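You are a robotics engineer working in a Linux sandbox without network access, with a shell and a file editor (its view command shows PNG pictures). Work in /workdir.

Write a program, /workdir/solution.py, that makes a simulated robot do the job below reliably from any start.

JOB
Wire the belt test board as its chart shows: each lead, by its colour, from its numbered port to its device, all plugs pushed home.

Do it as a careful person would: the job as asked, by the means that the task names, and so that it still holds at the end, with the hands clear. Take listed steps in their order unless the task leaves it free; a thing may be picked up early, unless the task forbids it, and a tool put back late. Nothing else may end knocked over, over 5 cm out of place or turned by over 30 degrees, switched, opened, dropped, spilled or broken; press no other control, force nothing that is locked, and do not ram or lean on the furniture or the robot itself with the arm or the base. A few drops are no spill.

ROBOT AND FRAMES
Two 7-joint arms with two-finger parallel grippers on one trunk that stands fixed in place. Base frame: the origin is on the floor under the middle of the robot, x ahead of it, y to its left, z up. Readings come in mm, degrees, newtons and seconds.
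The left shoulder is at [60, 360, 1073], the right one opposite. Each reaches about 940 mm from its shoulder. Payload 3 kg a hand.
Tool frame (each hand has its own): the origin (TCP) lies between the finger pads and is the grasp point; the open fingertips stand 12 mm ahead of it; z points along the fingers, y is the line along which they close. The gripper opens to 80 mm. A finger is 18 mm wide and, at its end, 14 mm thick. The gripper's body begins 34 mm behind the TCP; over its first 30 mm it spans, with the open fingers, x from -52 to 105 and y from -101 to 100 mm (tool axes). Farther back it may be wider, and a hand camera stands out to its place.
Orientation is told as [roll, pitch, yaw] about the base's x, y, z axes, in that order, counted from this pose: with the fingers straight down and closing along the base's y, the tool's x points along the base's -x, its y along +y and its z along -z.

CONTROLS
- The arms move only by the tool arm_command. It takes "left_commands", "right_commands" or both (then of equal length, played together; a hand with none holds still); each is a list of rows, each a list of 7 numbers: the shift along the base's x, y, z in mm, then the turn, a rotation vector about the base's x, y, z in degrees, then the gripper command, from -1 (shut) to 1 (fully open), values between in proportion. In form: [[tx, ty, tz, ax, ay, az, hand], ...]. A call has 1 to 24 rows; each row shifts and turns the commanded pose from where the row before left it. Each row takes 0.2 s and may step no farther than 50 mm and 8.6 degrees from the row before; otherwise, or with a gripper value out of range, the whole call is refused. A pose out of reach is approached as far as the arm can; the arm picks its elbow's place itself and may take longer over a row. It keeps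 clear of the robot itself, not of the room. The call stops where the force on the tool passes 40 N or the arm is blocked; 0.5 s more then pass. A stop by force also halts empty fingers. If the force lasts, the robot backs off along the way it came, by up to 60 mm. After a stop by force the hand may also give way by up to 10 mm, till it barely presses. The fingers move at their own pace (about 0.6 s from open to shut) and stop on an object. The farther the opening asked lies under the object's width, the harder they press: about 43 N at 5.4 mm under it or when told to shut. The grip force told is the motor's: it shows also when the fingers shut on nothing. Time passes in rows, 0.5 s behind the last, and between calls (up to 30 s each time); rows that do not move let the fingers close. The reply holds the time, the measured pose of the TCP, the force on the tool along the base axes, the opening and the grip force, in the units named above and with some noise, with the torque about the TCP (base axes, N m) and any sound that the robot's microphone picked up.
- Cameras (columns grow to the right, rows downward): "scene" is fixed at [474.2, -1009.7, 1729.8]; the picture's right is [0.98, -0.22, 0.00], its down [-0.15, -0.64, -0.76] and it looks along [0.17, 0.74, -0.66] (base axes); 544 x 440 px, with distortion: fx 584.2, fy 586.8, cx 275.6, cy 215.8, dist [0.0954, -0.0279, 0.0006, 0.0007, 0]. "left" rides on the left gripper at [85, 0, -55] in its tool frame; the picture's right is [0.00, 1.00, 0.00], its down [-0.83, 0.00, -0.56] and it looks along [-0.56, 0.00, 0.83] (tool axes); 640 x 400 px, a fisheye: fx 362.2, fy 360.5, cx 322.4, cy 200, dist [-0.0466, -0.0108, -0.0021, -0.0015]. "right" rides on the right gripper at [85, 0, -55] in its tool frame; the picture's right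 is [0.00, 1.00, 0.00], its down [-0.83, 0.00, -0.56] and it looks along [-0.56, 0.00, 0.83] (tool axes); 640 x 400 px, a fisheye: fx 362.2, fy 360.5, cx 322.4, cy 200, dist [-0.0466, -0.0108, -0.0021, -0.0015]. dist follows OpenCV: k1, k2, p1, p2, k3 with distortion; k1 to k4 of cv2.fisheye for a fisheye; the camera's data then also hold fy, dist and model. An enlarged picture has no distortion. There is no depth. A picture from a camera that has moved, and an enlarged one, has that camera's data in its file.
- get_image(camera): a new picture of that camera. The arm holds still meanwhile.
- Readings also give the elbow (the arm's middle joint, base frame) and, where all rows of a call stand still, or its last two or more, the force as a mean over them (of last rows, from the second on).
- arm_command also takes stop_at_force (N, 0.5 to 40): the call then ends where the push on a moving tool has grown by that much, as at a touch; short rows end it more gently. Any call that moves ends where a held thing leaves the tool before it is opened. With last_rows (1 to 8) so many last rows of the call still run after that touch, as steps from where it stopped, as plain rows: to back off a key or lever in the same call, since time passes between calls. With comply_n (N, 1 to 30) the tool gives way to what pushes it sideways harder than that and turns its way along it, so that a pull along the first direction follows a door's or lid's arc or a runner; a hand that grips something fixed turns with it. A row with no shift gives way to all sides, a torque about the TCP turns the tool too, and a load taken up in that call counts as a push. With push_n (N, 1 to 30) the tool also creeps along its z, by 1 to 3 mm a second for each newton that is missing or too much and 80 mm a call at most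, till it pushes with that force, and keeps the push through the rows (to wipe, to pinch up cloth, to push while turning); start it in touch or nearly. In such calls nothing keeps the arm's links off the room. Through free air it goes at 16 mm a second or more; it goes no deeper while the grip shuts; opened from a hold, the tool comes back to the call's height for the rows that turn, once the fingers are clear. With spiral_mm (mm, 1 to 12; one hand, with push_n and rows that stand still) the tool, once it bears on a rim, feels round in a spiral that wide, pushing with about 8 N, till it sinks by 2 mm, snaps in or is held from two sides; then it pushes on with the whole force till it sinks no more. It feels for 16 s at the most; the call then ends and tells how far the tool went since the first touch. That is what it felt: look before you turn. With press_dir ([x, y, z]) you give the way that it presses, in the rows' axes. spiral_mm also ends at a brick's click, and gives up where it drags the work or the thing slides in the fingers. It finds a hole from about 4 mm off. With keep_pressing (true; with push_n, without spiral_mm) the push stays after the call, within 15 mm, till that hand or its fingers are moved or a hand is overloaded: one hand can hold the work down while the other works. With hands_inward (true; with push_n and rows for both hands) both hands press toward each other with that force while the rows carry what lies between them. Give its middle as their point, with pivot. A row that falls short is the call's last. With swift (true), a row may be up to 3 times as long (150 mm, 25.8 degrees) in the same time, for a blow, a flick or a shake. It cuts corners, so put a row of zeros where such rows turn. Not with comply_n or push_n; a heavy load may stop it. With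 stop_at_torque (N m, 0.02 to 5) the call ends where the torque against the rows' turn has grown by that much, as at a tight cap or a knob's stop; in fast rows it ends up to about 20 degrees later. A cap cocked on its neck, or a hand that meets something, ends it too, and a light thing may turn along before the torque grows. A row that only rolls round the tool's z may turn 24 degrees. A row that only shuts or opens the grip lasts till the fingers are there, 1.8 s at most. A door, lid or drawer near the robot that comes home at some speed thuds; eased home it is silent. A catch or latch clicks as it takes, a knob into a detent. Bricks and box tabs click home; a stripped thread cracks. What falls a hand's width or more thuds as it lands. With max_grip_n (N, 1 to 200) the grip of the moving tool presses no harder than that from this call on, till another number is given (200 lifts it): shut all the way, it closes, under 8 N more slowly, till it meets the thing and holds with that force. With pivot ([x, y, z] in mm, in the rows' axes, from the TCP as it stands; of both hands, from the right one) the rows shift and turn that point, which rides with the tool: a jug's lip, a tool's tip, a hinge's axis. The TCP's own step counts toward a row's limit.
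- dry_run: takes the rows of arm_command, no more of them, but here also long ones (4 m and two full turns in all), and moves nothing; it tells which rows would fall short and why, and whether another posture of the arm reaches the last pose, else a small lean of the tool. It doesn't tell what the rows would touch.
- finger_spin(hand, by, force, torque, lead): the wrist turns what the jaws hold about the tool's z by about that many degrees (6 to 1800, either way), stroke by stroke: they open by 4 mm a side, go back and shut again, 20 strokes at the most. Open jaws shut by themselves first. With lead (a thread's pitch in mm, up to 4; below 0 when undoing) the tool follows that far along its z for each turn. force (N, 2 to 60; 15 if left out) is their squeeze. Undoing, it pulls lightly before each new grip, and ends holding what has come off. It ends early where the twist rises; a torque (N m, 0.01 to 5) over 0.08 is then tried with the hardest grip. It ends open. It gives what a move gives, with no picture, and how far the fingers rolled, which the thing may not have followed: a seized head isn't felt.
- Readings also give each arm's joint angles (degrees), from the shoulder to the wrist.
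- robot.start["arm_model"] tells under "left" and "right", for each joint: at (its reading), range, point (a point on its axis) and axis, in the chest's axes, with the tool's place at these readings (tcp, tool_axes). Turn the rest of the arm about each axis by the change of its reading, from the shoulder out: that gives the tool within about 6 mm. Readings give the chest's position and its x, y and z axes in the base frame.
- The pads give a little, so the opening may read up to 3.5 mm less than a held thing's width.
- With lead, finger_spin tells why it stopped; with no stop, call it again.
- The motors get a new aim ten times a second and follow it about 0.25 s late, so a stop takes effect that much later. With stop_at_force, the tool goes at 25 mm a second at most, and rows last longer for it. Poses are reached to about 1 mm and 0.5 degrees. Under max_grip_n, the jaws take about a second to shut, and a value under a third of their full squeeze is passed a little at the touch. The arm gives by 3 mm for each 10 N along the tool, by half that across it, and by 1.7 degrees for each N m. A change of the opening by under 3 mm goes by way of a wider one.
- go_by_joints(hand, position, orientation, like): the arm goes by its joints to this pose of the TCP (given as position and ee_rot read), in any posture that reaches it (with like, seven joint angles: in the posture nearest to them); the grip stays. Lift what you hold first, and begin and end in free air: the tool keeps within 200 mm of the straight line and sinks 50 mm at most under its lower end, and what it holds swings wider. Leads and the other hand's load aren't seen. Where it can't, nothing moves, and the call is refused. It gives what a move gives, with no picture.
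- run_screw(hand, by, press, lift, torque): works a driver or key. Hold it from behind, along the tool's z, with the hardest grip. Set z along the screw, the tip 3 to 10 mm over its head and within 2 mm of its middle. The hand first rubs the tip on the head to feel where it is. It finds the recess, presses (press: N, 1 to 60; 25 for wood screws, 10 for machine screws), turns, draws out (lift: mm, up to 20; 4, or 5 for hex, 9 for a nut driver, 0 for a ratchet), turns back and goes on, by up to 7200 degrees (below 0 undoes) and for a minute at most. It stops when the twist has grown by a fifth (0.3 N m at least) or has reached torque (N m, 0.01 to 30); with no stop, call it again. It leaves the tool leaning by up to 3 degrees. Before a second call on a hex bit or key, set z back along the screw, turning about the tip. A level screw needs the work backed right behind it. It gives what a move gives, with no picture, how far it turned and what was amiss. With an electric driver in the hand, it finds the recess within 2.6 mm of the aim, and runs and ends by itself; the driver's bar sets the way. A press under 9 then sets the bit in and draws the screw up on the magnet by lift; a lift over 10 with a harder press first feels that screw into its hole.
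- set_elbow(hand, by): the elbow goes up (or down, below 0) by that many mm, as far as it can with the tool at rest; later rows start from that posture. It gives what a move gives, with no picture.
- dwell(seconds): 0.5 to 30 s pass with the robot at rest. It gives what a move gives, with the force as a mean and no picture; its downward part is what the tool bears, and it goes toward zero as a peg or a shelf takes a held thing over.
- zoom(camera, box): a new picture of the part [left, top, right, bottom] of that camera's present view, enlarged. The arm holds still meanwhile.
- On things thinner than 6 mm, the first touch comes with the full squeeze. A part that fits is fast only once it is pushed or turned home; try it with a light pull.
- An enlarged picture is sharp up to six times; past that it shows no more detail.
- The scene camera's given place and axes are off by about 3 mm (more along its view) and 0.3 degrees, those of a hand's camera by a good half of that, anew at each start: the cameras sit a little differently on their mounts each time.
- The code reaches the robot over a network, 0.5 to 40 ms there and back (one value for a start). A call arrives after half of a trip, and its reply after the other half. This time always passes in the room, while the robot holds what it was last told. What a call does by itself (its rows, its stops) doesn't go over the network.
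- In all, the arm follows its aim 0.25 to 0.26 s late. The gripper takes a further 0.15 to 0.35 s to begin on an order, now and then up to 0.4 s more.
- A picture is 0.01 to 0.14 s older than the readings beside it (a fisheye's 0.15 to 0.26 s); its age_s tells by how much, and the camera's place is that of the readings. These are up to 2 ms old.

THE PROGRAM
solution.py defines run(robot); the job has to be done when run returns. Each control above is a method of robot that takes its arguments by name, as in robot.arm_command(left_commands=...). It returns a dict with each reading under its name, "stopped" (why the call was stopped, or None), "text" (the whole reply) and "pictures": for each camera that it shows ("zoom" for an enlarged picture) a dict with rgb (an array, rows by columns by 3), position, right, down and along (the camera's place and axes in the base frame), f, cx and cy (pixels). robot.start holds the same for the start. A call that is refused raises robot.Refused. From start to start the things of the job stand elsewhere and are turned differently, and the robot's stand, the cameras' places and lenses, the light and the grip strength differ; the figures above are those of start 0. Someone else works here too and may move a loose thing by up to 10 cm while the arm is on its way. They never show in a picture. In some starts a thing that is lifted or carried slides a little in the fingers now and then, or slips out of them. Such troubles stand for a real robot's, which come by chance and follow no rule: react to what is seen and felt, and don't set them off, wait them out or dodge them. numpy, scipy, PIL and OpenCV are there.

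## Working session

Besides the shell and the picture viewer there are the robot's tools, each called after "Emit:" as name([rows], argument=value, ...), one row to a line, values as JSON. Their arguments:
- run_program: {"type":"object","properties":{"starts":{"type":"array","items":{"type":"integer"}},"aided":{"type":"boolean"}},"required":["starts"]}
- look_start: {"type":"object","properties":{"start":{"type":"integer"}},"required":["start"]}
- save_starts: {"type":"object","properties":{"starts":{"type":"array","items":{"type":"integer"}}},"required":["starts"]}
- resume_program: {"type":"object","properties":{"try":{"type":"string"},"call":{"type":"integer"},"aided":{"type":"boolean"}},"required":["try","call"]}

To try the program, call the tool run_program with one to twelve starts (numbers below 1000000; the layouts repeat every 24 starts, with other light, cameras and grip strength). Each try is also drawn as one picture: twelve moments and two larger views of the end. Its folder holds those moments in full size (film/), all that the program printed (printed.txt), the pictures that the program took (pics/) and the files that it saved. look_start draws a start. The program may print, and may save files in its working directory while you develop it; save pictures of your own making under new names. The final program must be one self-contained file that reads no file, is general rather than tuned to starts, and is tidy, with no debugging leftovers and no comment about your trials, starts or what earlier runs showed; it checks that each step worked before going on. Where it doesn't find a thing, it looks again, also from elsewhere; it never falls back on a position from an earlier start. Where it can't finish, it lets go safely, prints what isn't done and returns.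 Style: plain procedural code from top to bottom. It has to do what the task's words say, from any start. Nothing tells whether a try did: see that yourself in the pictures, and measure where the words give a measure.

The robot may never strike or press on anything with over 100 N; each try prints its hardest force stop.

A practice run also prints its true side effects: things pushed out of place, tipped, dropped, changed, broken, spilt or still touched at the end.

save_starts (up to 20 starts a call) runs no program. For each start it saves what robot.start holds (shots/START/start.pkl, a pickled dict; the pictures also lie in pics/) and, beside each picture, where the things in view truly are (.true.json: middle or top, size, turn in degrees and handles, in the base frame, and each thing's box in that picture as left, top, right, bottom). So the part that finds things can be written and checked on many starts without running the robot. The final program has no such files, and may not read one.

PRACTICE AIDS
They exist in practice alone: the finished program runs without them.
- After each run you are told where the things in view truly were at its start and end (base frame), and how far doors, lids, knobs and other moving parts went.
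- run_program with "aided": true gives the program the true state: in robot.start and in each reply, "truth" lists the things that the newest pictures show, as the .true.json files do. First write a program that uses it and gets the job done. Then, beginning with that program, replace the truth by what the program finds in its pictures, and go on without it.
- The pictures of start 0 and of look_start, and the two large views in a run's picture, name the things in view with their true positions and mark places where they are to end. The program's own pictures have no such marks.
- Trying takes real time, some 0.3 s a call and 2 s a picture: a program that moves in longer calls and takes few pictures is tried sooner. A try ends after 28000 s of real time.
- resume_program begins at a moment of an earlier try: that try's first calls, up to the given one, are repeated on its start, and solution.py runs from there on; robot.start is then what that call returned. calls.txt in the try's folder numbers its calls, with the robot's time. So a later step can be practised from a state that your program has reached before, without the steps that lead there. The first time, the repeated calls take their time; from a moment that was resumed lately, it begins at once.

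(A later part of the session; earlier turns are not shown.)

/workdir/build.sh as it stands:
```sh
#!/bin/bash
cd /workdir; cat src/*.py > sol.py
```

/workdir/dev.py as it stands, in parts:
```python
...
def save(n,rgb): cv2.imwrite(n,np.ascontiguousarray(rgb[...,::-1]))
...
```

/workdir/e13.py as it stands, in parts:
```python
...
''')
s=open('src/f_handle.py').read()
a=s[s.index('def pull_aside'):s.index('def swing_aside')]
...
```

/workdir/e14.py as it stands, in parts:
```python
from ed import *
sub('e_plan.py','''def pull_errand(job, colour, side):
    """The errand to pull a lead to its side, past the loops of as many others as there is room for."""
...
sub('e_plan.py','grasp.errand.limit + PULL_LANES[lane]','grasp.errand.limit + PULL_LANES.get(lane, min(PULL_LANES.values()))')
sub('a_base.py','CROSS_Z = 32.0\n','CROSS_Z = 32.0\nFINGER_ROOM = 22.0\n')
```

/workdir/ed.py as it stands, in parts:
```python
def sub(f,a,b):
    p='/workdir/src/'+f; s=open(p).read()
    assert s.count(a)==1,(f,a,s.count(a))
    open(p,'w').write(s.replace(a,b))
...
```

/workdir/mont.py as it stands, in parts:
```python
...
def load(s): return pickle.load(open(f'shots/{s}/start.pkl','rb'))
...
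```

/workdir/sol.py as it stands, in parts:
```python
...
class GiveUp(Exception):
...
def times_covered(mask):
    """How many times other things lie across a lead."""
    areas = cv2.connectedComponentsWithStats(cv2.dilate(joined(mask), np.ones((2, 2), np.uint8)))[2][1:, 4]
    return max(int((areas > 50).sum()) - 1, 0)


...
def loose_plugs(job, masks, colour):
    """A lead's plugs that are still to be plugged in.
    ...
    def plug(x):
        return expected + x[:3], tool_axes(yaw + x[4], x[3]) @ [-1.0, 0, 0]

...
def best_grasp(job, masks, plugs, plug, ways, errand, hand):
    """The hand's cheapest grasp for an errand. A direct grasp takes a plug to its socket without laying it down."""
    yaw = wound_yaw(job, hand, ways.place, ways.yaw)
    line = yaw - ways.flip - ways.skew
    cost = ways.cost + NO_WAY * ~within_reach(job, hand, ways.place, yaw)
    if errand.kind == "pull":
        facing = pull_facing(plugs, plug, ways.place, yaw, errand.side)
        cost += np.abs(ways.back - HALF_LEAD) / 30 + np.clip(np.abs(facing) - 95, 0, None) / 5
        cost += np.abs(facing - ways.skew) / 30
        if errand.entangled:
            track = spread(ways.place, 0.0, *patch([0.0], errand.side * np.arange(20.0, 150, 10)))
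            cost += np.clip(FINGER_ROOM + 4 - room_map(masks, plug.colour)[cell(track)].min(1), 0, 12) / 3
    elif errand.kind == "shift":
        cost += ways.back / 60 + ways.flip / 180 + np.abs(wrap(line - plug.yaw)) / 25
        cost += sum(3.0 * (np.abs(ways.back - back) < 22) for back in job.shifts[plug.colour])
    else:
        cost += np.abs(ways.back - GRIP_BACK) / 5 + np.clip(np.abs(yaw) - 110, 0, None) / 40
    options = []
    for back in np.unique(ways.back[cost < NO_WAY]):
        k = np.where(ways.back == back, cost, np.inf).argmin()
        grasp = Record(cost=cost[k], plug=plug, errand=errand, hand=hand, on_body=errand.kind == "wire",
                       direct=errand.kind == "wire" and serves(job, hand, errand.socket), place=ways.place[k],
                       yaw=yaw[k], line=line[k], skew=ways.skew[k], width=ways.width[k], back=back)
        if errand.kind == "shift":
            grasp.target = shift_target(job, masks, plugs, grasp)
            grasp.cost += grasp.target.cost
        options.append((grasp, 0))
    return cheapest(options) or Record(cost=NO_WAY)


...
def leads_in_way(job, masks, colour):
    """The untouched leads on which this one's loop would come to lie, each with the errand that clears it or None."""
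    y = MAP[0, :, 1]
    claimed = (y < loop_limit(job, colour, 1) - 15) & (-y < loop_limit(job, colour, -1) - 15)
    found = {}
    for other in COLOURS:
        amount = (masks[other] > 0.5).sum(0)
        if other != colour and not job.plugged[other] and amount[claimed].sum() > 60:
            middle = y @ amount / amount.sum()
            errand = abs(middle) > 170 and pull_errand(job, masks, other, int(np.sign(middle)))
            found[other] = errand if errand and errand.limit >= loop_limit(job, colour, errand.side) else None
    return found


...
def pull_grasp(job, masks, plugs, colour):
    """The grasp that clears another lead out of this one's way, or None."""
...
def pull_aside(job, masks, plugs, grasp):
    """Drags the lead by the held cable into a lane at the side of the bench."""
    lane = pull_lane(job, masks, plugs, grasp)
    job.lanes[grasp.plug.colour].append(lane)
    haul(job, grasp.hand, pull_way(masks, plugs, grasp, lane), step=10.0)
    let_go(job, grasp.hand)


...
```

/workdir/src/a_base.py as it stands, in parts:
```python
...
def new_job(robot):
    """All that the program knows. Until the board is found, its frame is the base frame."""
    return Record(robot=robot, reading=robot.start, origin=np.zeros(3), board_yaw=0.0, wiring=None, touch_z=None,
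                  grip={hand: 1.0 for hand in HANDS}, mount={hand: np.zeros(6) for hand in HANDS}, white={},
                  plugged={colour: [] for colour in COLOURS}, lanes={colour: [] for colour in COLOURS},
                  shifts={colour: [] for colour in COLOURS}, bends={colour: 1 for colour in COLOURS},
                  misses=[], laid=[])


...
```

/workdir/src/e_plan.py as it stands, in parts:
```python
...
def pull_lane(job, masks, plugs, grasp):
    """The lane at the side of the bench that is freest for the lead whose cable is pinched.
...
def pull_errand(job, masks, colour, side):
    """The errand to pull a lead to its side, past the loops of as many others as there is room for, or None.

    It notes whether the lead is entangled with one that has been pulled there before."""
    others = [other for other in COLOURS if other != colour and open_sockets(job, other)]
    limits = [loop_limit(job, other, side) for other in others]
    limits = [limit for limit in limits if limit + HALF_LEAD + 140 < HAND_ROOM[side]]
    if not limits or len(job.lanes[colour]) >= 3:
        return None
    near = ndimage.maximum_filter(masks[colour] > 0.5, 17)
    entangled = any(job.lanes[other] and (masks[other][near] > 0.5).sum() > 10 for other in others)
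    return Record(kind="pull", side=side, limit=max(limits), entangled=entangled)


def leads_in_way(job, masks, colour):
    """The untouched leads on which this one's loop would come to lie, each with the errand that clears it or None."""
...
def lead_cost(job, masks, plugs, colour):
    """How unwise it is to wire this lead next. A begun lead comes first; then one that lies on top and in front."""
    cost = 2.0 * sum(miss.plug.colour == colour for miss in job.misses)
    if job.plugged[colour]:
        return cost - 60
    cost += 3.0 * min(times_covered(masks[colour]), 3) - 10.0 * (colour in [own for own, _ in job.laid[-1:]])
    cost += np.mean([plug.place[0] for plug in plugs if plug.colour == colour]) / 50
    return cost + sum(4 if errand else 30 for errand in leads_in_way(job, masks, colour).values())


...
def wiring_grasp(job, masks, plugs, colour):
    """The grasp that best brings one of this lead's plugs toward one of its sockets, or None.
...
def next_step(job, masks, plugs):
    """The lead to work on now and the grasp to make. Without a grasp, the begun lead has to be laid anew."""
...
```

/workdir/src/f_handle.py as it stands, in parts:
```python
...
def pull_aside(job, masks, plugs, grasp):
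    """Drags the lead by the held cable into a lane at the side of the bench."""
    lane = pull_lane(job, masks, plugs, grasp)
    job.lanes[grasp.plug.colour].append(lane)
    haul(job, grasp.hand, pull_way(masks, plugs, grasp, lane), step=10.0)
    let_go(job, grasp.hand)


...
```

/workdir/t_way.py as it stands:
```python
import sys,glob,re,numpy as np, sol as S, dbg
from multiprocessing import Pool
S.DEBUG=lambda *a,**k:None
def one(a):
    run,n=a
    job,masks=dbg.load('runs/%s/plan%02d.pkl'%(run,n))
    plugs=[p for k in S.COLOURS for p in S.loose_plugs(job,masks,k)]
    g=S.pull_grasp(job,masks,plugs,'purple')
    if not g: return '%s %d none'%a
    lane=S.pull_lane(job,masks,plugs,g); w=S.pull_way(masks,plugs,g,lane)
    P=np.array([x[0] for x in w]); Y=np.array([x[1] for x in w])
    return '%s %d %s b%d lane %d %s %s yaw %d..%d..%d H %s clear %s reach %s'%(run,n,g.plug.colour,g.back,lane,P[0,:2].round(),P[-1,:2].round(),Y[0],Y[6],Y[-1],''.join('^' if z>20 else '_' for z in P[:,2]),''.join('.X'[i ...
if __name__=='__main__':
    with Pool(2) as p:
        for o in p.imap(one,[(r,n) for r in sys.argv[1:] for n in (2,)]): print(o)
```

Emit:
run_program(starts=[189,141,165,186,162,138,188,140,119,142], aided=true)

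```text
start 189: the program ran to its end; ended at 117 s after 75 calls; force stops 0; side effects: none; picture: runs/055_start189/film.png
truly, at the start (base frame, mm): yellow lead middle [736.0, 263.0, 743.0]; yellow plug middle [685.0, 131.0, 747.0], turned -14.0 degrees; yellow plug middle [731.0, 119.0, 747.0], turned 166.0 degrees; green lead middle [703.0, -260.0, 743.0]; green plug middle [702.0, -116.0, 747.0], turned 170.0 degrees; green plug middle [749.0, -124.0, 747.0], turned -9.0 degrees; orange lead middle [584.0, 378.0, 743.0]; orange plug middle [573.0, 235.0, 747.0], turned 6.0 degrees; orange plug middle [621.0, 240.0, 747.0], turned -175.0 degrees; blue lead middle [665.0, -336.0, 744.0]; blue plug middle [677.0, -193.0, 747.0], turned -15.0 degrees; blue plug middle [724.0, -206.0, 747.0], turned -14.0 degrees; purple lead middle [643.0, 92.0, 743.0]; purple plug middle [652.0, -52.0, 747.0], turned 14.0 degrees; purple plug middle [699.0, -41.0, 747.0], turned -167.0 degrees
truly, at the end (base frame, mm): yellow lead middle [736.0, 263.0, 743.0]; yellow plug middle [685.0, 131.0, 747.0], turned -14.0 degrees; yellow plug middle [731.0, 119.0, 747.0], turned 166.0 degrees; green lead middle [740.0, -528.0, 743.0]; green plug middle [704.0, -409.0, 748.0], turned -3.0 degrees; green plug middle [743.0, -371.0, 748.0], turned 14.0 degrees; orange lead middle [584.0, 378.0, 743.0]; orange plug middle [573.0, 235.0, 747.0], turned 6.0 degrees; orange plug middle [621.0, 240.0, 747.0], turned -175.0 degrees; blue lead middle [699.0, -674.0, 743.0]; blue plug middle [679.0, -506.0, 748.0], turned 180.0 degrees; blue plug middle [767.0, -572.0, 748.0], turned -173.0 degrees; purple lead middle [643.0, 92.0, 743.0]; purple plug middle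 [652.0, -52.0, 747.0], turned 14.0 degrees; purple plug middle [699.0, -41.0, 747.0], turned -167.0 degrees
[('g', -81, -119), ('g', -34, -127), ('b', -107, -192), ('b', -59, -205)]
[('g', -81, -276), ('g', -32, -271), ('b', -109, -499), ('b', -36, -491)]
[('g', -81, -412), ('g', -40, -374), ('b', -106, -512), ('b', -18, -581)]

start 141: the program ran to its end; ended at 110 s after 72 calls; force stops 0; side effects: none; picture: runs/055_start141/film.png
truly, at the start (base frame, mm): yellow lead middle [736.0, 263.0, 743.0]; yellow plug middle [685.0, 131.0, 747.0], turned -14.0 degrees; yellow plug middle [731.0, 119.0, 747.0], turned 166.0 degrees; green lead middle [703.0, -260.0, 743.0]; green plug middle [702.0, -116.0, 747.0], turned 170.0 degrees; green plug middle [749.0, -124.0, 747.0], turned -9.0 degrees; orange lead middle [584.0, 378.0, 743.0]; orange plug middle [573.0, 235.0, 747.0], turned 6.0 degrees; orange plug middle [621.0, 240.0, 747.0], turned -175.0 degrees; blue lead middle [665.0, -336.0, 744.0]; blue plug middle [677.0, -193.0, 747.0], turned -15.0 degrees; blue plug middle [724.0, -206.0, 747.0], turned -14.0 degrees; purple lead middle [643.0, 92.0, 743.0]; purple plug middle [652.0, -52.0, 747.0], turned 14.0 degrees; purple plug middle [699.0, -41.0, 747.0], turned -167.0 degrees
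truly, at the end (base frame, mm): yellow lead middle [736.0, 263.0, 743.0]; yellow plug middle [685.0, 131.0, 747.0], turned -14.0 degrees; yellow plug middle [731.0, 119.0, 747.0], turned 166.0 degrees; green lead middle [740.0, -412.0, 743.0]; green plug middle [703.0, -273.0, 748.0], turned 10.0 degrees; green plug middle [751.0, -269.0, 748.0], turned 47.0 degrees; orange lead middle [584.0, 378.0, 743.0]; orange plug middle [573.0, 235.0, 747.0], turned 6.0 degrees; orange plug middle [621.0, 240.0, 747.0], turned -175.0 degrees; blue lead middle [726.0, -634.0, 744.0]; blue plug middle [661.0, -502.0, 748.0], turned 13.0 degrees; blue plug middle [747.0, -487.0, 748.0], turned -162.0 degrees; purple lead middle [643.0, 92.0, 743.0]; purple plug middle [652.0, -52.0, 747.0], turned 14.0 degrees; purple plug middle [699.0, -41.0, 747.0], turned -167.0 degrees
[('g', -82, -119), ('g', -35, -127), ('b', -108, -191), ('b', -60, -205)]
[('g', -81, -274), ('g', -33, -270), ('b', -123, -508), ('b', -36, -492)]
[('g', -81, -274), ('g', -33, -270), ('b', -123, -508), ('b', -37, -492)]

start 165: the program ran to its end; ended at 116 s after 75 calls; force stops 0; side effects: none; picture: runs/055_start165/film.png
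truly, at the start (base frame, mm): yellow lead middle [736.0, 263.0, 743.0]; yellow plug middle [685.0, 131.0, 747.0], turned -14.0 degrees; yellow plug middle [731.0, 119.0, 747.0], turned 166.0 degrees; green lead middle [703.0, -260.0, 743.0]; green plug middle [702.0, -116.0, 747.0], turned 170.0 degrees; green plug middle [749.0, -124.0, 747.0], turned -9.0 degrees; orange lead middle [584.0, 378.0, 743.0]; orange plug middle [573.0, 235.0, 747.0], turned 6.0 degrees; orange plug middle [621.0, 240.0, 747.0], turned -175.0 degrees; blue lead middle [665.0, -336.0, 744.0]; blue plug middle [677.0, -193.0, 747.0], turned -15.0 degrees; blue plug middle [724.0, -206.0, 747.0], turned -14.0 degrees; purple lead middle [643.0, 92.0, 743.0]; purple plug middle [652.0, -52.0, 747.0], turned 14.0 degrees; purple plug middle [699.0, -41.0, 747.0], turned -167.0 degrees
truly, at the end (base frame, mm): yellow lead middle [736.0, 263.0, 743.0]; yellow plug middle [685.0, 131.0, 747.0], turned -14.0 degrees; yellow plug middle [731.0, 119.0, 747.0], turned 166.0 degrees; green lead middle [736.0, -538.0, 743.0]; green plug middle [704.0, -415.0, 748.0], turned -2.0 degrees; green plug middle [741.0, -382.0, 748.0], turned 5.0 degrees; orange lead middle [584.0, 378.0, 743.0]; orange plug middle [573.0, 235.0, 747.0], turned 6.0 degrees; orange plug middle [621.0, 240.0, 747.0], turned -175.0 degrees; blue lead middle [688.0, -681.0, 743.0]; blue plug middle [676.0, -510.0, 748.0], turned 177.0 degrees; blue plug middle [760.0, -586.0, 748.0], turned -3.0 degrees; purple lead middle [643.0, 92.0, 743.0]; purple plug middle [652.0, -52.0, 747.0], turned 14.0 degrees; purple plug middle [699.0, -41.0, 747.0], turned -167.0 degrees
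[('g', -83, -119), ('g', -35, -127), ('b', -107, -191), ('b', -60, -206)]
[('g', -78, -279), ('g', -32, -274), ('b', -110, -503), ('b', -37, -495)]
[('g', -80, -419), ('g', -42, -385), ('b', -108, -516), ('b', -25, -593)]

start 186: the program ran to its end; ended at 117 s after 78 calls; force stops 0; side effects: none; picture: runs/055_start186/film.png
truly, at the start (base frame, mm): yellow lead middle [692.0, 475.0, 743.0]; yellow plug middle [674.0, 333.0, 747.0], turned 3.0 degrees; yellow plug middle [721.0, 335.0, 747.0], turned -178.0 degrees; green lead middle [692.0, -325.0, 744.0]; green plug middle [696.0, -182.0, 747.0], turned 169.0 degrees; green plug middle [743.0, -191.0, 747.0], turned 169.0 degrees; orange lead middle [620.0, 504.0, 743.0]; orange plug middle [582.0, 366.0, 747.0], turned -5.0 degrees; orange plug middle [629.0, 361.0, 747.0], turned 174.0 degrees; blue lead middle [684.0, -221.0, 743.0]; blue plug middle [679.0, -78.0, 747.0], turned 172.0 degrees; blue plug middle [727.0, -84.0, 747.0], turned 171.0 degrees; purple lead middle [676.0, 155.0, 743.0]; purple plug middle [575.0, 53.0, 747.0], turned -35.0 degrees; purple plug middle [614.0, 25.0, 747.0], turned 144.0 degrees
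truly, at the end (base frame, mm): yellow lead middle [692.0, 475.0, 743.0]; yellow plug middle [674.0, 333.0, 747.0], turned 3.0 degrees; yellow plug middle [721.0, 335.0, 747.0], turned -178.0 degrees; green lead middle [742.0, -544.0, 743.0]; green plug middle [701.0, -411.0, 748.0], turned 2.0 degrees; green plug middle [773.0, -394.0, 748.0], turned 7.0 degrees; orange lead middle [620.0, 504.0, 743.0]; orange plug middle [582.0, 366.0, 747.0], turned -5.0 degrees; orange plug middle [629.0, 361.0, 747.0], turned 174.0 degrees; blue lead middle [680.0, -465.0, 744.0]; blue plug middle [652.0, -325.0, 748.0], turned -3.0 degrees; blue plug middle [712.0, -323.0, 748.0], turned -3.0 degrees; purple lead middle [676.0, 155.0, 743.0]; purple plug middle [575.0, 53.0, 747.0], turned -35.0 degrees; purple plug middle [614.0, 25.0, 747.0], turned 144.0 degrees
[('g', -88, -282), ('g', -41, -291), ('b', -105, -176), ('b', -57, -182)]
[('g', -85, -499), ('g', -12, -498), ('b', -110, -281), ('b', -63, -291)]
[('g', -84, -516), ('g', -12, -498), ('b', -133, -429), ('b', -74, -426)]

start 162: the program ran to its end; ended at 113 s after 79 calls; force stops 1, the hardest at 40 N; side effects: none; picture: runs/055_start162/film.png
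truly, at the start (base frame, mm): yellow lead middle [692.0, 475.0, 743.0]; yellow plug middle [674.0, 333.0, 747.0], turned 3.0 degrees; yellow plug middle [721.0, 335.0, 747.0], turned -178.0 degrees; green lead middle [692.0, -325.0, 744.0]; green plug middle [696.0, -182.0, 747.0], turned 169.0 degrees; green plug middle [743.0, -191.0, 747.0], turned 169.0 degrees; orange lead middle [620.0, 504.0, 743.0]; orange plug middle [582.0, 366.0, 747.0], turned -5.0 degrees; orange plug middle [629.0, 361.0, 747.0], turned 174.0 degrees; blue lead middle [684.0, -221.0, 743.0]; blue plug middle [679.0, -78.0, 747.0], turned 172.0 degrees; blue plug middle [727.0, -84.0, 747.0], turned 171.0 degrees; purple lead middle [676.0, 155.0, 743.0]; purple plug middle [575.0, 53.0, 747.0], turned -35.0 degrees; purple plug middle [614.0, 25.0, 747.0], turned 144.0 degrees
truly, at the end (base frame, mm): yellow lead middle [692.0, 475.0, 743.0]; yellow plug middle [674.0, 333.0, 747.0], turned 3.0 degrees; yellow plug middle [721.0, 335.0, 747.0], turned -178.0 degrees; green lead middle [734.0, -532.0, 743.0]; green plug middle [695.0, -392.0, 748.0], turned 7.0 degrees; green plug middle [769.0, -390.0, 748.0], turned 176.0 degrees; orange lead middle [620.0, 504.0, 743.0]; orange plug middle [582.0, 366.0, 747.0], turned -5.0 degrees; orange plug middle [629.0, 361.0, 747.0], turned 174.0 degrees; blue lead middle [681.0, -467.0, 744.0]; blue plug middle [644.0, -328.0, 748.0], turned -2.0 degrees; blue plug middle [722.0, -325.0, 748.0], turned -1.0 degrees; purple lead middle [676.0, 155.0, 743.0]; purple plug middle [575.0, 53.0, 747.0], turned -35.0 degrees; purple plug middle [614.0, 25.0, 747.0], turned 144.0 degrees
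[('g', -88, -282), ('g', -41, -292), ('b', -105, -176), ('b', -57, -182)]
[('g', -92, -494), ('g', -15, -494), ('b', -111, -279), ('b', -61, -287)]
[('g', -89, -498), ('g', -15, -494), ('b', -140, -432), ('b', -62, -429)]

start 138: the program ran to its end; ended at 117 s after 76 calls; force stops 0; side effects: none; picture: runs/055_start138/film.png
truly, at the start (base frame, mm): yellow lead middle [692.0, 475.0, 743.0]; yellow plug middle [674.0, 333.0, 747.0], turned 3.0 degrees; yellow plug middle [721.0, 335.0, 747.0], turned -178.0 degrees; green lead middle [692.0, -325.0, 744.0]; green plug middle [696.0, -182.0, 747.0], turned 169.0 degrees; green plug middle [743.0, -191.0, 747.0], turned 169.0 degrees; orange lead middle [620.0, 504.0, 743.0]; orange plug middle [582.0, 366.0, 747.0], turned -5.0 degrees; orange plug middle [629.0, 361.0, 747.0], turned 174.0 degrees; blue lead middle [684.0, -221.0, 743.0]; blue plug middle [679.0, -78.0, 747.0], turned 172.0 degrees; blue plug middle [727.0, -84.0, 747.0], turned 171.0 degrees; purple lead middle [676.0, 155.0, 743.0]; purple plug middle [575.0, 53.0, 747.0], turned -35.0 degrees; purple plug middle [614.0, 25.0, 747.0], turned 144.0 degrees
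truly, at the end (base frame, mm): yellow lead middle [692.0, 475.0, 743.0]; yellow plug middle [674.0, 333.0, 747.0], turned 3.0 degrees; yellow plug middle [721.0, 335.0, 747.0], turned -178.0 degrees; green lead middle [806.0, -573.0, 743.0]; green plug middle [672.0, -531.0, 748.0], turned 42.0 degrees; green plug middle [772.0, -403.0, 748.0], turned -163.0 degrees; orange lead middle [620.0, 504.0, 743.0]; orange plug middle [582.0, 366.0, 747.0], turned -5.0 degrees; orange plug middle [629.0, 361.0, 747.0], turned 174.0 degrees; blue lead middle [681.0, -490.0, 743.0]; blue plug middle [645.0, -347.0, 748.0], turned -1.0 degrees; blue plug middle [716.0, -352.0, 748.0], turned 179.0 degrees; purple lead middle [676.0, 155.0, 743.0]; purple plug middle [575.0, 53.0, 747.0], turned -35.0 degrees; purple plug middle [614.0, 25.0, 747.0], turned 144.0 degrees
[('g', -87, -282), ('g', -41, -291), ('b', -105, -177), ('b', -57, -183)]
[('g', -90, -500), ('g', -10, -499), ('b', -110, -284), ('b', -61, -293)]
[('g', -11, -510), ('b', -140, -450), ('b', -69, -456)]

start 188: the program ran to its end; ended at 118 s after 78 calls; force stops 0; side effects: none; picture: runs/055_start188/film.png
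truly, at the start (base frame, mm): yellow lead middle [679.0, 325.0, 743.0]; yellow plug middle [695.0, 182.0, 747.0], turned 17.0 degrees; yellow plug middle [741.0, 196.0, 747.0], turned -164.0 degrees; green lead middle [572.0, -341.0, 744.0]; green plug middle [560.0, -192.0, 747.0], turned 171.0 degrees; green plug middle [607.0, -210.0, 748.0], turned -166.0 degrees; orange lead middle [581.0, 344.0, 743.0]; orange plug middle [565.0, 202.0, 747.0], turned 4.0 degrees; orange plug middle [613.0, 205.0, 747.0], turned -177.0 degrees; blue lead middle [626.0, -316.0, 744.0]; blue plug middle [651.0, -175.0, 747.0], turned -13.0 degrees; blue plug middle [693.0, -191.0, 747.0], turned -20.0 degrees; purple lead middle [579.0, 33.0, 743.0]; purple plug middle [597.0, -109.0, 747.0], turned 18.0 degrees; purple plug middle [643.0, -95.0, 747.0], turned -163.0 degrees
truly, at the end (base frame, mm): yellow lead middle [679.0, 325.0, 743.0]; yellow plug middle [695.0, 182.0, 747.0], turned 17.0 degrees; yellow plug middle [741.0, 196.0, 747.0], turned -164.0 degrees; green lead middle [630.0, -569.0, 743.0]; green plug middle [590.0, -420.0, 748.0], turned -175.0 degrees; green plug middle [634.0, -440.0, 748.0], turned -47.0 degrees; orange lead middle [581.0, 344.0, 743.0]; orange plug middle [565.0, 202.0, 747.0], turned 4.0 degrees; orange plug middle [613.0, 205.0, 747.0], turned -177.0 degrees; blue lead middle [681.0, -562.0, 744.0]; blue plug middle [651.0, -417.0, 748.0], turned -179.0 degrees; blue plug middle [711.0, -426.0, 748.0], turned -175.0 degrees; purple lead middle [579.0, 33.0, 743.0]; purple plug middle [597.0, -109.0, 747.0], turned 18.0 degrees; purple plug middle [643.0, -95.0, 747.0], turned -163.0 degrees
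[('g', -177, -210), ('g', -225, -192), ('b', -132, -174), ('b', -91, -190)]
[('g', -194, -423), ('g', -159, -429), ('b', -141, -253), ('b', -110, -246)]
[('g', -193, -423), ('g', -149, -444), ('b', -72, -430), ('b', -134, -421)]

start 140: the program ran to its end; ended at 116 s after 78 calls; force stops 0; side effects: none; picture: runs/055_start140/film.png
truly, at the start (base frame, mm): yellow lead middle [679.0, 325.0, 743.0]; yellow plug middle [695.0, 182.0, 747.0], turned 17.0 degrees; yellow plug middle [741.0, 196.0, 747.0], turned -164.0 degrees; green lead middle [572.0, -341.0, 744.0]; green plug middle [560.0, -192.0, 747.0], turned 171.0 degrees; green plug middle [607.0, -210.0, 748.0], turned -166.0 degrees; orange lead middle [581.0, 344.0, 743.0]; orange plug middle [565.0, 202.0, 747.0], turned 4.0 degrees; orange plug middle [613.0, 205.0, 747.0], turned -177.0 degrees; blue lead middle [626.0, -316.0, 744.0]; blue plug middle [651.0, -175.0, 747.0], turned -13.0 degrees; blue plug middle [693.0, -191.0, 747.0], turned -20.0 degrees; purple lead middle [579.0, 33.0, 743.0]; purple plug middle [597.0, -109.0, 747.0], turned 18.0 degrees; purple plug middle [643.0, -95.0, 747.0], turned -163.0 degrees
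truly, at the end (base frame, mm): yellow lead middle [679.0, 325.0, 743.0]; yellow plug middle [695.0, 182.0, 747.0], turned 17.0 degrees; yellow plug middle [741.0, 196.0, 747.0], turned -164.0 degrees; green lead middle [630.0, -572.0, 743.0]; green plug middle [590.0, -419.0, 748.0], turned 7.0 degrees; green plug middle [638.0, -450.0, 748.0], turned 7.0 degrees; orange lead middle [581.0, 344.0, 743.0]; orange plug middle [565.0, 202.0, 747.0], turned 4.0 degrees; orange plug middle [613.0, 205.0, 747.0], turned -177.0 degrees; blue lead middle [683.0, -563.0, 744.0]; blue plug middle [652.0, -421.0, 748.0], turned -178.0 degrees; blue plug middle [708.0, -423.0, 748.0], turned -175.0 degrees; purple lead middle [579.0, 33.0, 743.0]; purple plug middle [597.0, -109.0, 747.0], turned 18.0 degrees; purple plug middle [643.0, -95.0, 747.0], turned -163.0 degrees
[('g', -224, -192), ('g', -177, -209), ('b', -133, -173), ('b', -91, -190)]
[('g', -193, -421), ('g', -150, -430), ('b', -136, -273), ('b', -112, -266)]
[('g', -193, -422), ('g', -144, -454), ('b', -132, -424), ('b', -75, -426)]

start 119: the program ran to its end; ended at 120 s after 77 calls; force stops 0; side effects: none; picture: runs/055_start119/film.png
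truly, at the start (base frame, mm): yellow lead middle [741.0, 315.0, 743.0]; yellow plug middle [678.0, 188.0, 747.0], turned -20.0 degrees; yellow plug middle [722.0, 172.0, 747.0], turned 159.0 degrees; green lead middle [561.0, -430.0, 743.0]; green plug middle [572.0, -287.0, 747.0], turned 161.0 degrees; green plug middle [619.0, -299.0, 747.0], turned -14.0 degrees; orange lead middle [612.0, 359.0, 743.0]; orange plug middle [589.0, 218.0, 747.0], turned 1.0 degrees; orange plug middle [636.0, 218.0, 747.0], turned 180.0 degrees; blue lead middle [664.0, -415.0, 743.0]; blue plug middle [670.0, -272.0, 747.0], turned 168.0 degrees; blue plug middle [717.0, -282.0, 747.0], turned 167.0 degrees; purple lead middle [669.0, 74.0, 743.0]; purple plug middle [664.0, -66.0, 747.0], turned 0.0 degrees; purple plug middle [711.0, -66.0, 747.0], turned 180.0 degrees
truly, at the end (base frame, mm): yellow lead middle [741.0, 315.0, 743.0]; yellow plug middle [678.0, 188.0, 747.0], turned -20.0 degrees; yellow plug middle [722.0, 172.0, 747.0], turned 159.0 degrees; green lead middle [627.0, -612.0, 743.0]; green plug middle [581.0, -478.0, 748.0], turned 9.0 degrees; green plug middle [646.0, -465.0, 748.0], turned 175.0 degrees; orange lead middle [612.0, 359.0, 743.0]; orange plug middle [589.0, 218.0, 747.0], turned 1.0 degrees; orange plug middle [636.0, 218.0, 747.0], turned 180.0 degrees; blue lead middle [751.0, -678.0, 743.0]; blue plug middle [749.0, -535.0, 747.0], turned 173.0 degrees; blue plug middle [767.0, -542.0, 747.0], turned -177.0 degrees; purple lead middle [669.0, 74.0, 743.0]; purple plug middle [664.0, -66.0, 747.0], turned 0.0 degrees; purple plug middle [711.0, -66.0, 747.0], turned 180.0 degrees
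[('g', -212, -237), ('g', -165, -248), ('b', -114, -222), ('b', -67, -232)]
[('g', -166, -248), ('g', -212, -236), ('b', -14, -498), ('b', -34, -490)]
[('g', -139, -419), ('g', -204, -431), ('b', -34, -490), ('b', -15, -497)]

start 142: the program ran to its end; ended at 117 s after 76 calls; force stops 0; side effects: none; picture: runs/055_start142/film.png
truly, at the start (base frame, mm): yellow lead middle [650.0, 244.0, 748.0]; yellow plug middle [694.0, 109.0, 747.0], turned 28.0 degrees; yellow plug middle [735.0, 131.0, 747.0], turned -152.0 degrees; green lead middle [567.0, -337.0, 743.0]; green plug middle [578.0, -194.0, 747.0], turned -13.0 degrees; green plug middle [625.0, -206.0, 747.0], turned -13.0 degrees; orange lead middle [679.0, 336.0, 743.0]; orange plug middle [581.0, 231.0, 747.0], turned -33.0 degrees; orange plug middle [621.0, 204.0, 747.0], turned 146.0 degrees; blue lead middle [687.0, -367.0, 743.0]; blue plug middle [697.0, -224.0, 747.0], turned 166.0 degrees; blue plug middle [744.0, -235.0, 747.0], turned 165.0 degrees; purple lead middle [623.0, 120.0, 743.0]; purple plug middle [563.0, -2.0, 747.0], turned 3.0 degrees; purple plug middle [611.0, 0.0, 747.0], turned -178.0 degrees
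truly, at the end (base frame, mm): yellow lead middle [650.0, 244.0, 748.0]; yellow plug middle [694.0, 109.0, 747.0], turned 28.0 degrees; yellow plug middle [735.0, 131.0, 747.0], turned -152.0 degrees; green lead middle [631.0, -560.0, 743.0]; green plug middle [585.0, -425.0, 748.0], turned 7.0 degrees; green plug middle [658.0, -414.0, 748.0], turned 175.0 degrees; orange lead middle [679.0, 336.0, 743.0]; orange plug middle [581.0, 231.0, 747.0], turned -33.0 degrees; orange plug middle [621.0, 204.0, 747.0], turned 146.0 degrees; blue lead middle [733.0, -631.0, 743.0]; blue plug middle [689.0, -496.0, 747.0], turned -178.0 degrees; blue plug middle [761.0, -485.0, 748.0], turned 175.0 degrees; purple lead middle [623.0, 120.0, 743.0]; purple plug middle [563.0, -2.0, 747.0], turned 3.0 degrees; purple plug middle [611.0, 0.0, 747.0], turned -178.0 degrees
[('g', -159, -205), ('g', -206, -193), ('b', -86, -224), ('b', -40, -235)]
[('g', -159, -205), ('g', -206, -193), ('b', -95, -501), ('b', -22, -490)]
[('g', -126, -417), ('g', -199, -428), ('b', -95, -500), ('b', -23, -489)]
```

```bash
cd /workdir; for s in 162 141 138; do grep -v -e ELBOW -e chart runs/055_start$s/log.txt | cut -c1-170; done; cat > e15.py <<'EOF'
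from ed import *
sub('a_base.py','misses=[], laid=[])','misses=[], laid=[], underneath=set())')
sub('f_handle.py','''    lane = pull_lane(job, masks, plugs, grasp)
    job.lanes[grasp.plug.colour].append(lane)
''','''    colour, lane = grasp.plug.colour, pull_lane(job, masks, plugs, grasp)
    job.lanes[colour].append(lane)
    if grasp.errand.entangled and times_covered(masks[colour]):
        job.underneath.add(colour)
''')
sub('e_plan.py','entangled=entangled)','entangled=entangled or colour in job.underneath)')
sub('e_plan.py','''    cost += 3.0 * min(times_covered(masks[colour]), 3) - 10.0 * (colour in [own for own, _ in job.laid[-1:]])
''','''    cost += 3.0 * min(times_covered(masks[colour]), 3) + 4.0 * (colour in job.underneath)
    cost -= 10.0 * (colour in [own for own, _ in job.laid[-1:]])
''')
EOF
PYTHONPATH=. python3 e15.py; ./build.sh; cat > t_next.py <<'EOF'
import sys,numpy as np, sol as S, dbg
from multiprocessing import Pool
S.DEBUG=lambda *a,**k:None
def one(run):
    job,masks=dbg.load('runs/%s/plan02.pkl'%run); cov={c[0]:S.times_covered(masks[c]) for c in ('green','blue')}
    job,masks=dbg.load('runs/%s/plan03.pkl'%run)
    plugs=[p for k in S.COLOURS for p in S.loose_plugs(job,masks,k)]
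    c,g=S.next_step(job,masks,plugs)
    w={c[0]:(lambda g: g and round(g.cost,1))(S.wiring_grasp(job,masks,plugs,c)) for c in ('green','blue')}
    return run,cov,c,g.errand.kind,S.leads_in_way(job,masks,'orange'),w
if __name__=='__main__':
    with Pool(2) as p:
        for o in p.imap(one,sys.argv[1:]): print(*o)
EOF
python3 t_next.py 055_start{189,165,186,138,188,140}; python3 -c "
from PIL import Image
fs=['055_start%d/plan03'%s for s in (189,165,186,138,188,140)]
out=Image.new('RGB',(1500,640))
for i,f in enumerate(fs): out.paste(Image.open('runs/'+f+'.png').crop((700,0,1200,320)),(i%3*500,i//3*320))
out.save('vw.png')"
```

```text
plan 1 t=50 real 105 n38 R green>pull - c0.5 yaw 4 s1 w14 b235 at -107,-520
closer 1 t=55 real 112 n41 R green>pull - c0.7 yaw 10 s1 w14 b235 at -104,-522
lowered 0.0 True 14.9
shut 3.6 29.6 [-105.3 -521.1   14.9]
carry True None 3.6 [-0.9  1.4 -0.9]
plan 2 t=84 real 170 n60 R blue>pull - c2.4 yaw -1 s-1 w19 b235 at -111,-513
closer 2 t=88 real 177 n63 R blue>pull - c1.6 yaw -14 s-1 w19 b235 at -116,-514
HARD n67 in row 9 (right hand): the force on the tool passed its limit at 40 N (t
lowered -0.2 True 14.9
shut 3.7 30.1 [-115.7 -517.5   14.8]
carry True None 3.7 [ 0.   0.6 -0.1]
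plan 3 t=113 real 226 n79 none
plan 1 t=50 real 105 n38 R blue>pull - c0.1 yaw -19 s-1 w14 b235 at -152,-425
closer 1 t=55 real 113 n41 R blue>pull - c0.1 yaw -21 s-1 w14 b235 at -154,-425
lowered 0.0 True 14.8
shut 3.4 36.7 [-155.8 -426.3   16. ]
carry True None 3.4 [0.7 0.8 0.5]
plan 2 t=87 real 191 n58 R green>pull - c4.8 yaw -77 s-1 w20 b175 at -71,-450
closer 2 t=94 real 200 n61 R green>pull - c5.1 yaw -80 s-1 w30 b185 at -72,-460
lowered 4.6 True 14.8
plan 3 t=110 real 226 n72 none
plan 1 t=52 real 114 n38 R green>pull - c0.7 yaw -1 s-1 w14 b245 at -109,-521
closer 1 t=57 real 123 n41 R green>pull - c0.4 yaw -10 s-1 w14 b245 at -112,-523
lowered 0.0 True 14.8
shut 3.4 43.2 [-113.3 -521.7   15.9]
carry True None 3.4 [ 0.5 -0.1 -0.1]
plan 2 t=86 real 181 n58 R blue>pull - c3.1 yaw -9 s1 w19 b245 at -112,-518
closer 2 t=91 real 188 n61 R blue>pull - c3.2 yaw -56 s1 w14 b255 at -121,-513
lowered 0.2 False 14.8
shut 3.1 43.2 [-123.5 -514.4   15.2]
carry True None 3.1 [-0.8  0.8 -0.4]
plan 3 t=117 real 239 n76 none
055_start189 {'g': 1, 'b': 0} purple wire {'green': namespace(kind='pull', side=-1, limit=np.float64(390.2451990584059), entangled=True), 'purple': None} {'g': np.float64(0.0), 'b': np.float64(3.0)}
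055_start165 {'g': 1, 'b': 0} purple wire {'purple': None} {'g': np.float64(0.0), 'b': np.float64(3.0)}
055_start186 {'g': 0, 'b': 1} purple wire {'purple': None} {'g': np.float64(0.0), 'b': np.float64(0.0)}
055_start138 {'g': 0, 'b': 1} purple wire {'purple': None} {'g': np.float64(0.0), 'b': np.float64(0.0)}
055_start188 {'g': 1, 'b': 1} purple wire {'purple': None} {'g': np.float64(0.0), 'b': np.float64(0.0)}
055_start140 {'g': 1, 'b': 1} purple wire {'purple': None} {'g': np.float64(0.0), 'b': np.float64(0.0)}
```

View /workdir/vw.png

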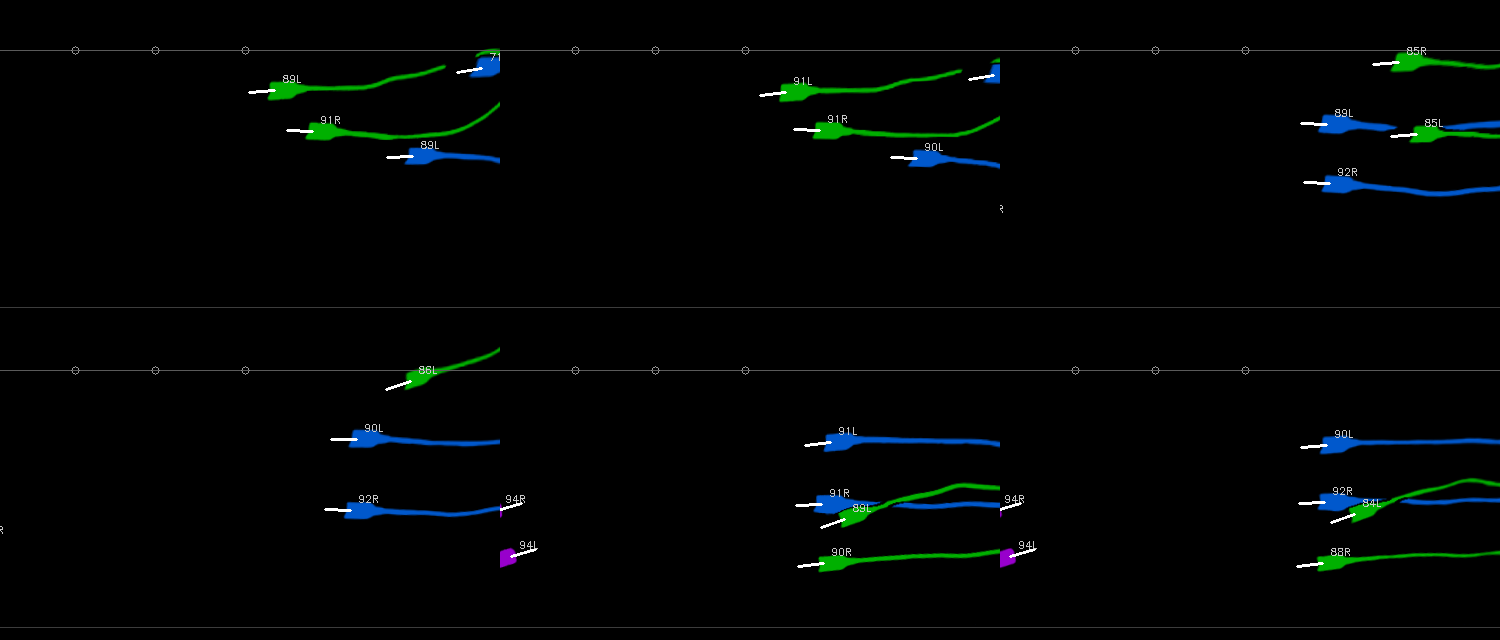

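```bash
cd /workdir; cat > e16.py <<'EOF'
from ed import *
sub('e_plan.py','np.arange(20.0, 150, 10)','np.arange(-20.0, 150, 10)')
sub('e_plan.py','.min(1), 0, 12) / 3','.min(1), 0, 10) / 2.5')
sub('e_plan.py','''        amount = (masks[other] > 0.5).sum(0)
        if other != colour and not job.plugged[other] and amount[claimed].sum() > 60:
''','''        amount, allowed = (masks[other] > 0.5).sum(0), 400 if other in job.underneath else 60
        if other != colour and not job.plugged[other] and amount[claimed].sum() > allowed:
''')
EOF
PYTHONPATH=. python3 e16.py; ./build.sh; python3 t_way.py 055_start{189,141,186,162,138,188}; python3 t_next.py 055_start189 055_start186; python3 - <<'EOF'
import sol as S, dbg
S.DEBUG=lambda *a,**k:None
job,masks=dbg.load('runs/055_start189/plan02.pkl')
plugs=[p for k in S.COLOURS for p in S.loose_plugs(job,masks,k)]
g=S.pull_grasp(job,masks,plugs,'purple')
S.haul=lambda *a,**k:True; S.let_go=lambda *a:None
S.pull_aside(job,masks,plugs,g); print(job.lanes,job.underneath)
EOF
./fin.sh; cp -r src src_v13; cp solution.py final_v13.py; grep -c -i -e DEBUG -e dbg solution.py; awk 'length>120' solution.py; python3 -m pyflakes solution.py 2>&1 | head; python3 - <<'EOF'
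import re,ast
s=open('/workdir/solution.py').read(); t=ast.parse(s)
names=[n.name for n in t.body if isinstance(n,ast.FunctionDef)]+[x.id for n in t.body if isinstance(n,ast.Assign) for x in n.targets if isinstance(x,ast.Name)]
print([n for n in names if len(re.findall(r'\b'+n+r'\b',s))<2], len(s.split('\n')))
EOF
```

```text
055_start189 2 green b185 lane -69 [ -70. -462.] [ -70. -605.] yaw -78..-78..-76 H __________________ clear .................. reach ..................
055_start141 2 green b175 lane -71 [ -72. -451.] [ -72. -595.] yaw -77..-76..-74 H __________________ clear .................. reach ..................
055_start186 2 blue b225 lane -120 [-120. -506.] [-120. -645.] yaw -65..-64..-61 H __________________ clear .................. reach ..................
055_start162 2 blue b215 lane -125 [-125. -494.] [-125. -635.] yaw -88..-87..-83 H __________________ clear .................. reach ..................
055_start138 2 blue b215 lane -124 [-125. -499.] [-125. -635.] yaw -88..-87..-83 H __________________ clear .................. reach ..................
055_start188 2 blue b225 lane -88 [ -88. -474.] [ -88. -645.] yaw 70..70..65 H __________________ clear .................. reach ..................
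055_start189 {'g': 1, 'b': 0} purple wire {'green': namespace(kind='pull', side=-1, limit=np.float64(390.2451990584059), entangled=True), 'purple': None} {'g': np.float64(0.0), 'b': np.float64(3.0)}
055_start186 {'g': 0, 'b': 1} purple wire {'purple': None} {'g': np.float64(0.0), 'b': np.float64(0.0)}
{'orange': [], 'yellow': [], 'green': [np.float64(-69.53135739913012)], 'blue': [-50.0], 'purple': []} {'green'}
0
python3.13: No module named pyflakes
['run'] 1589
```

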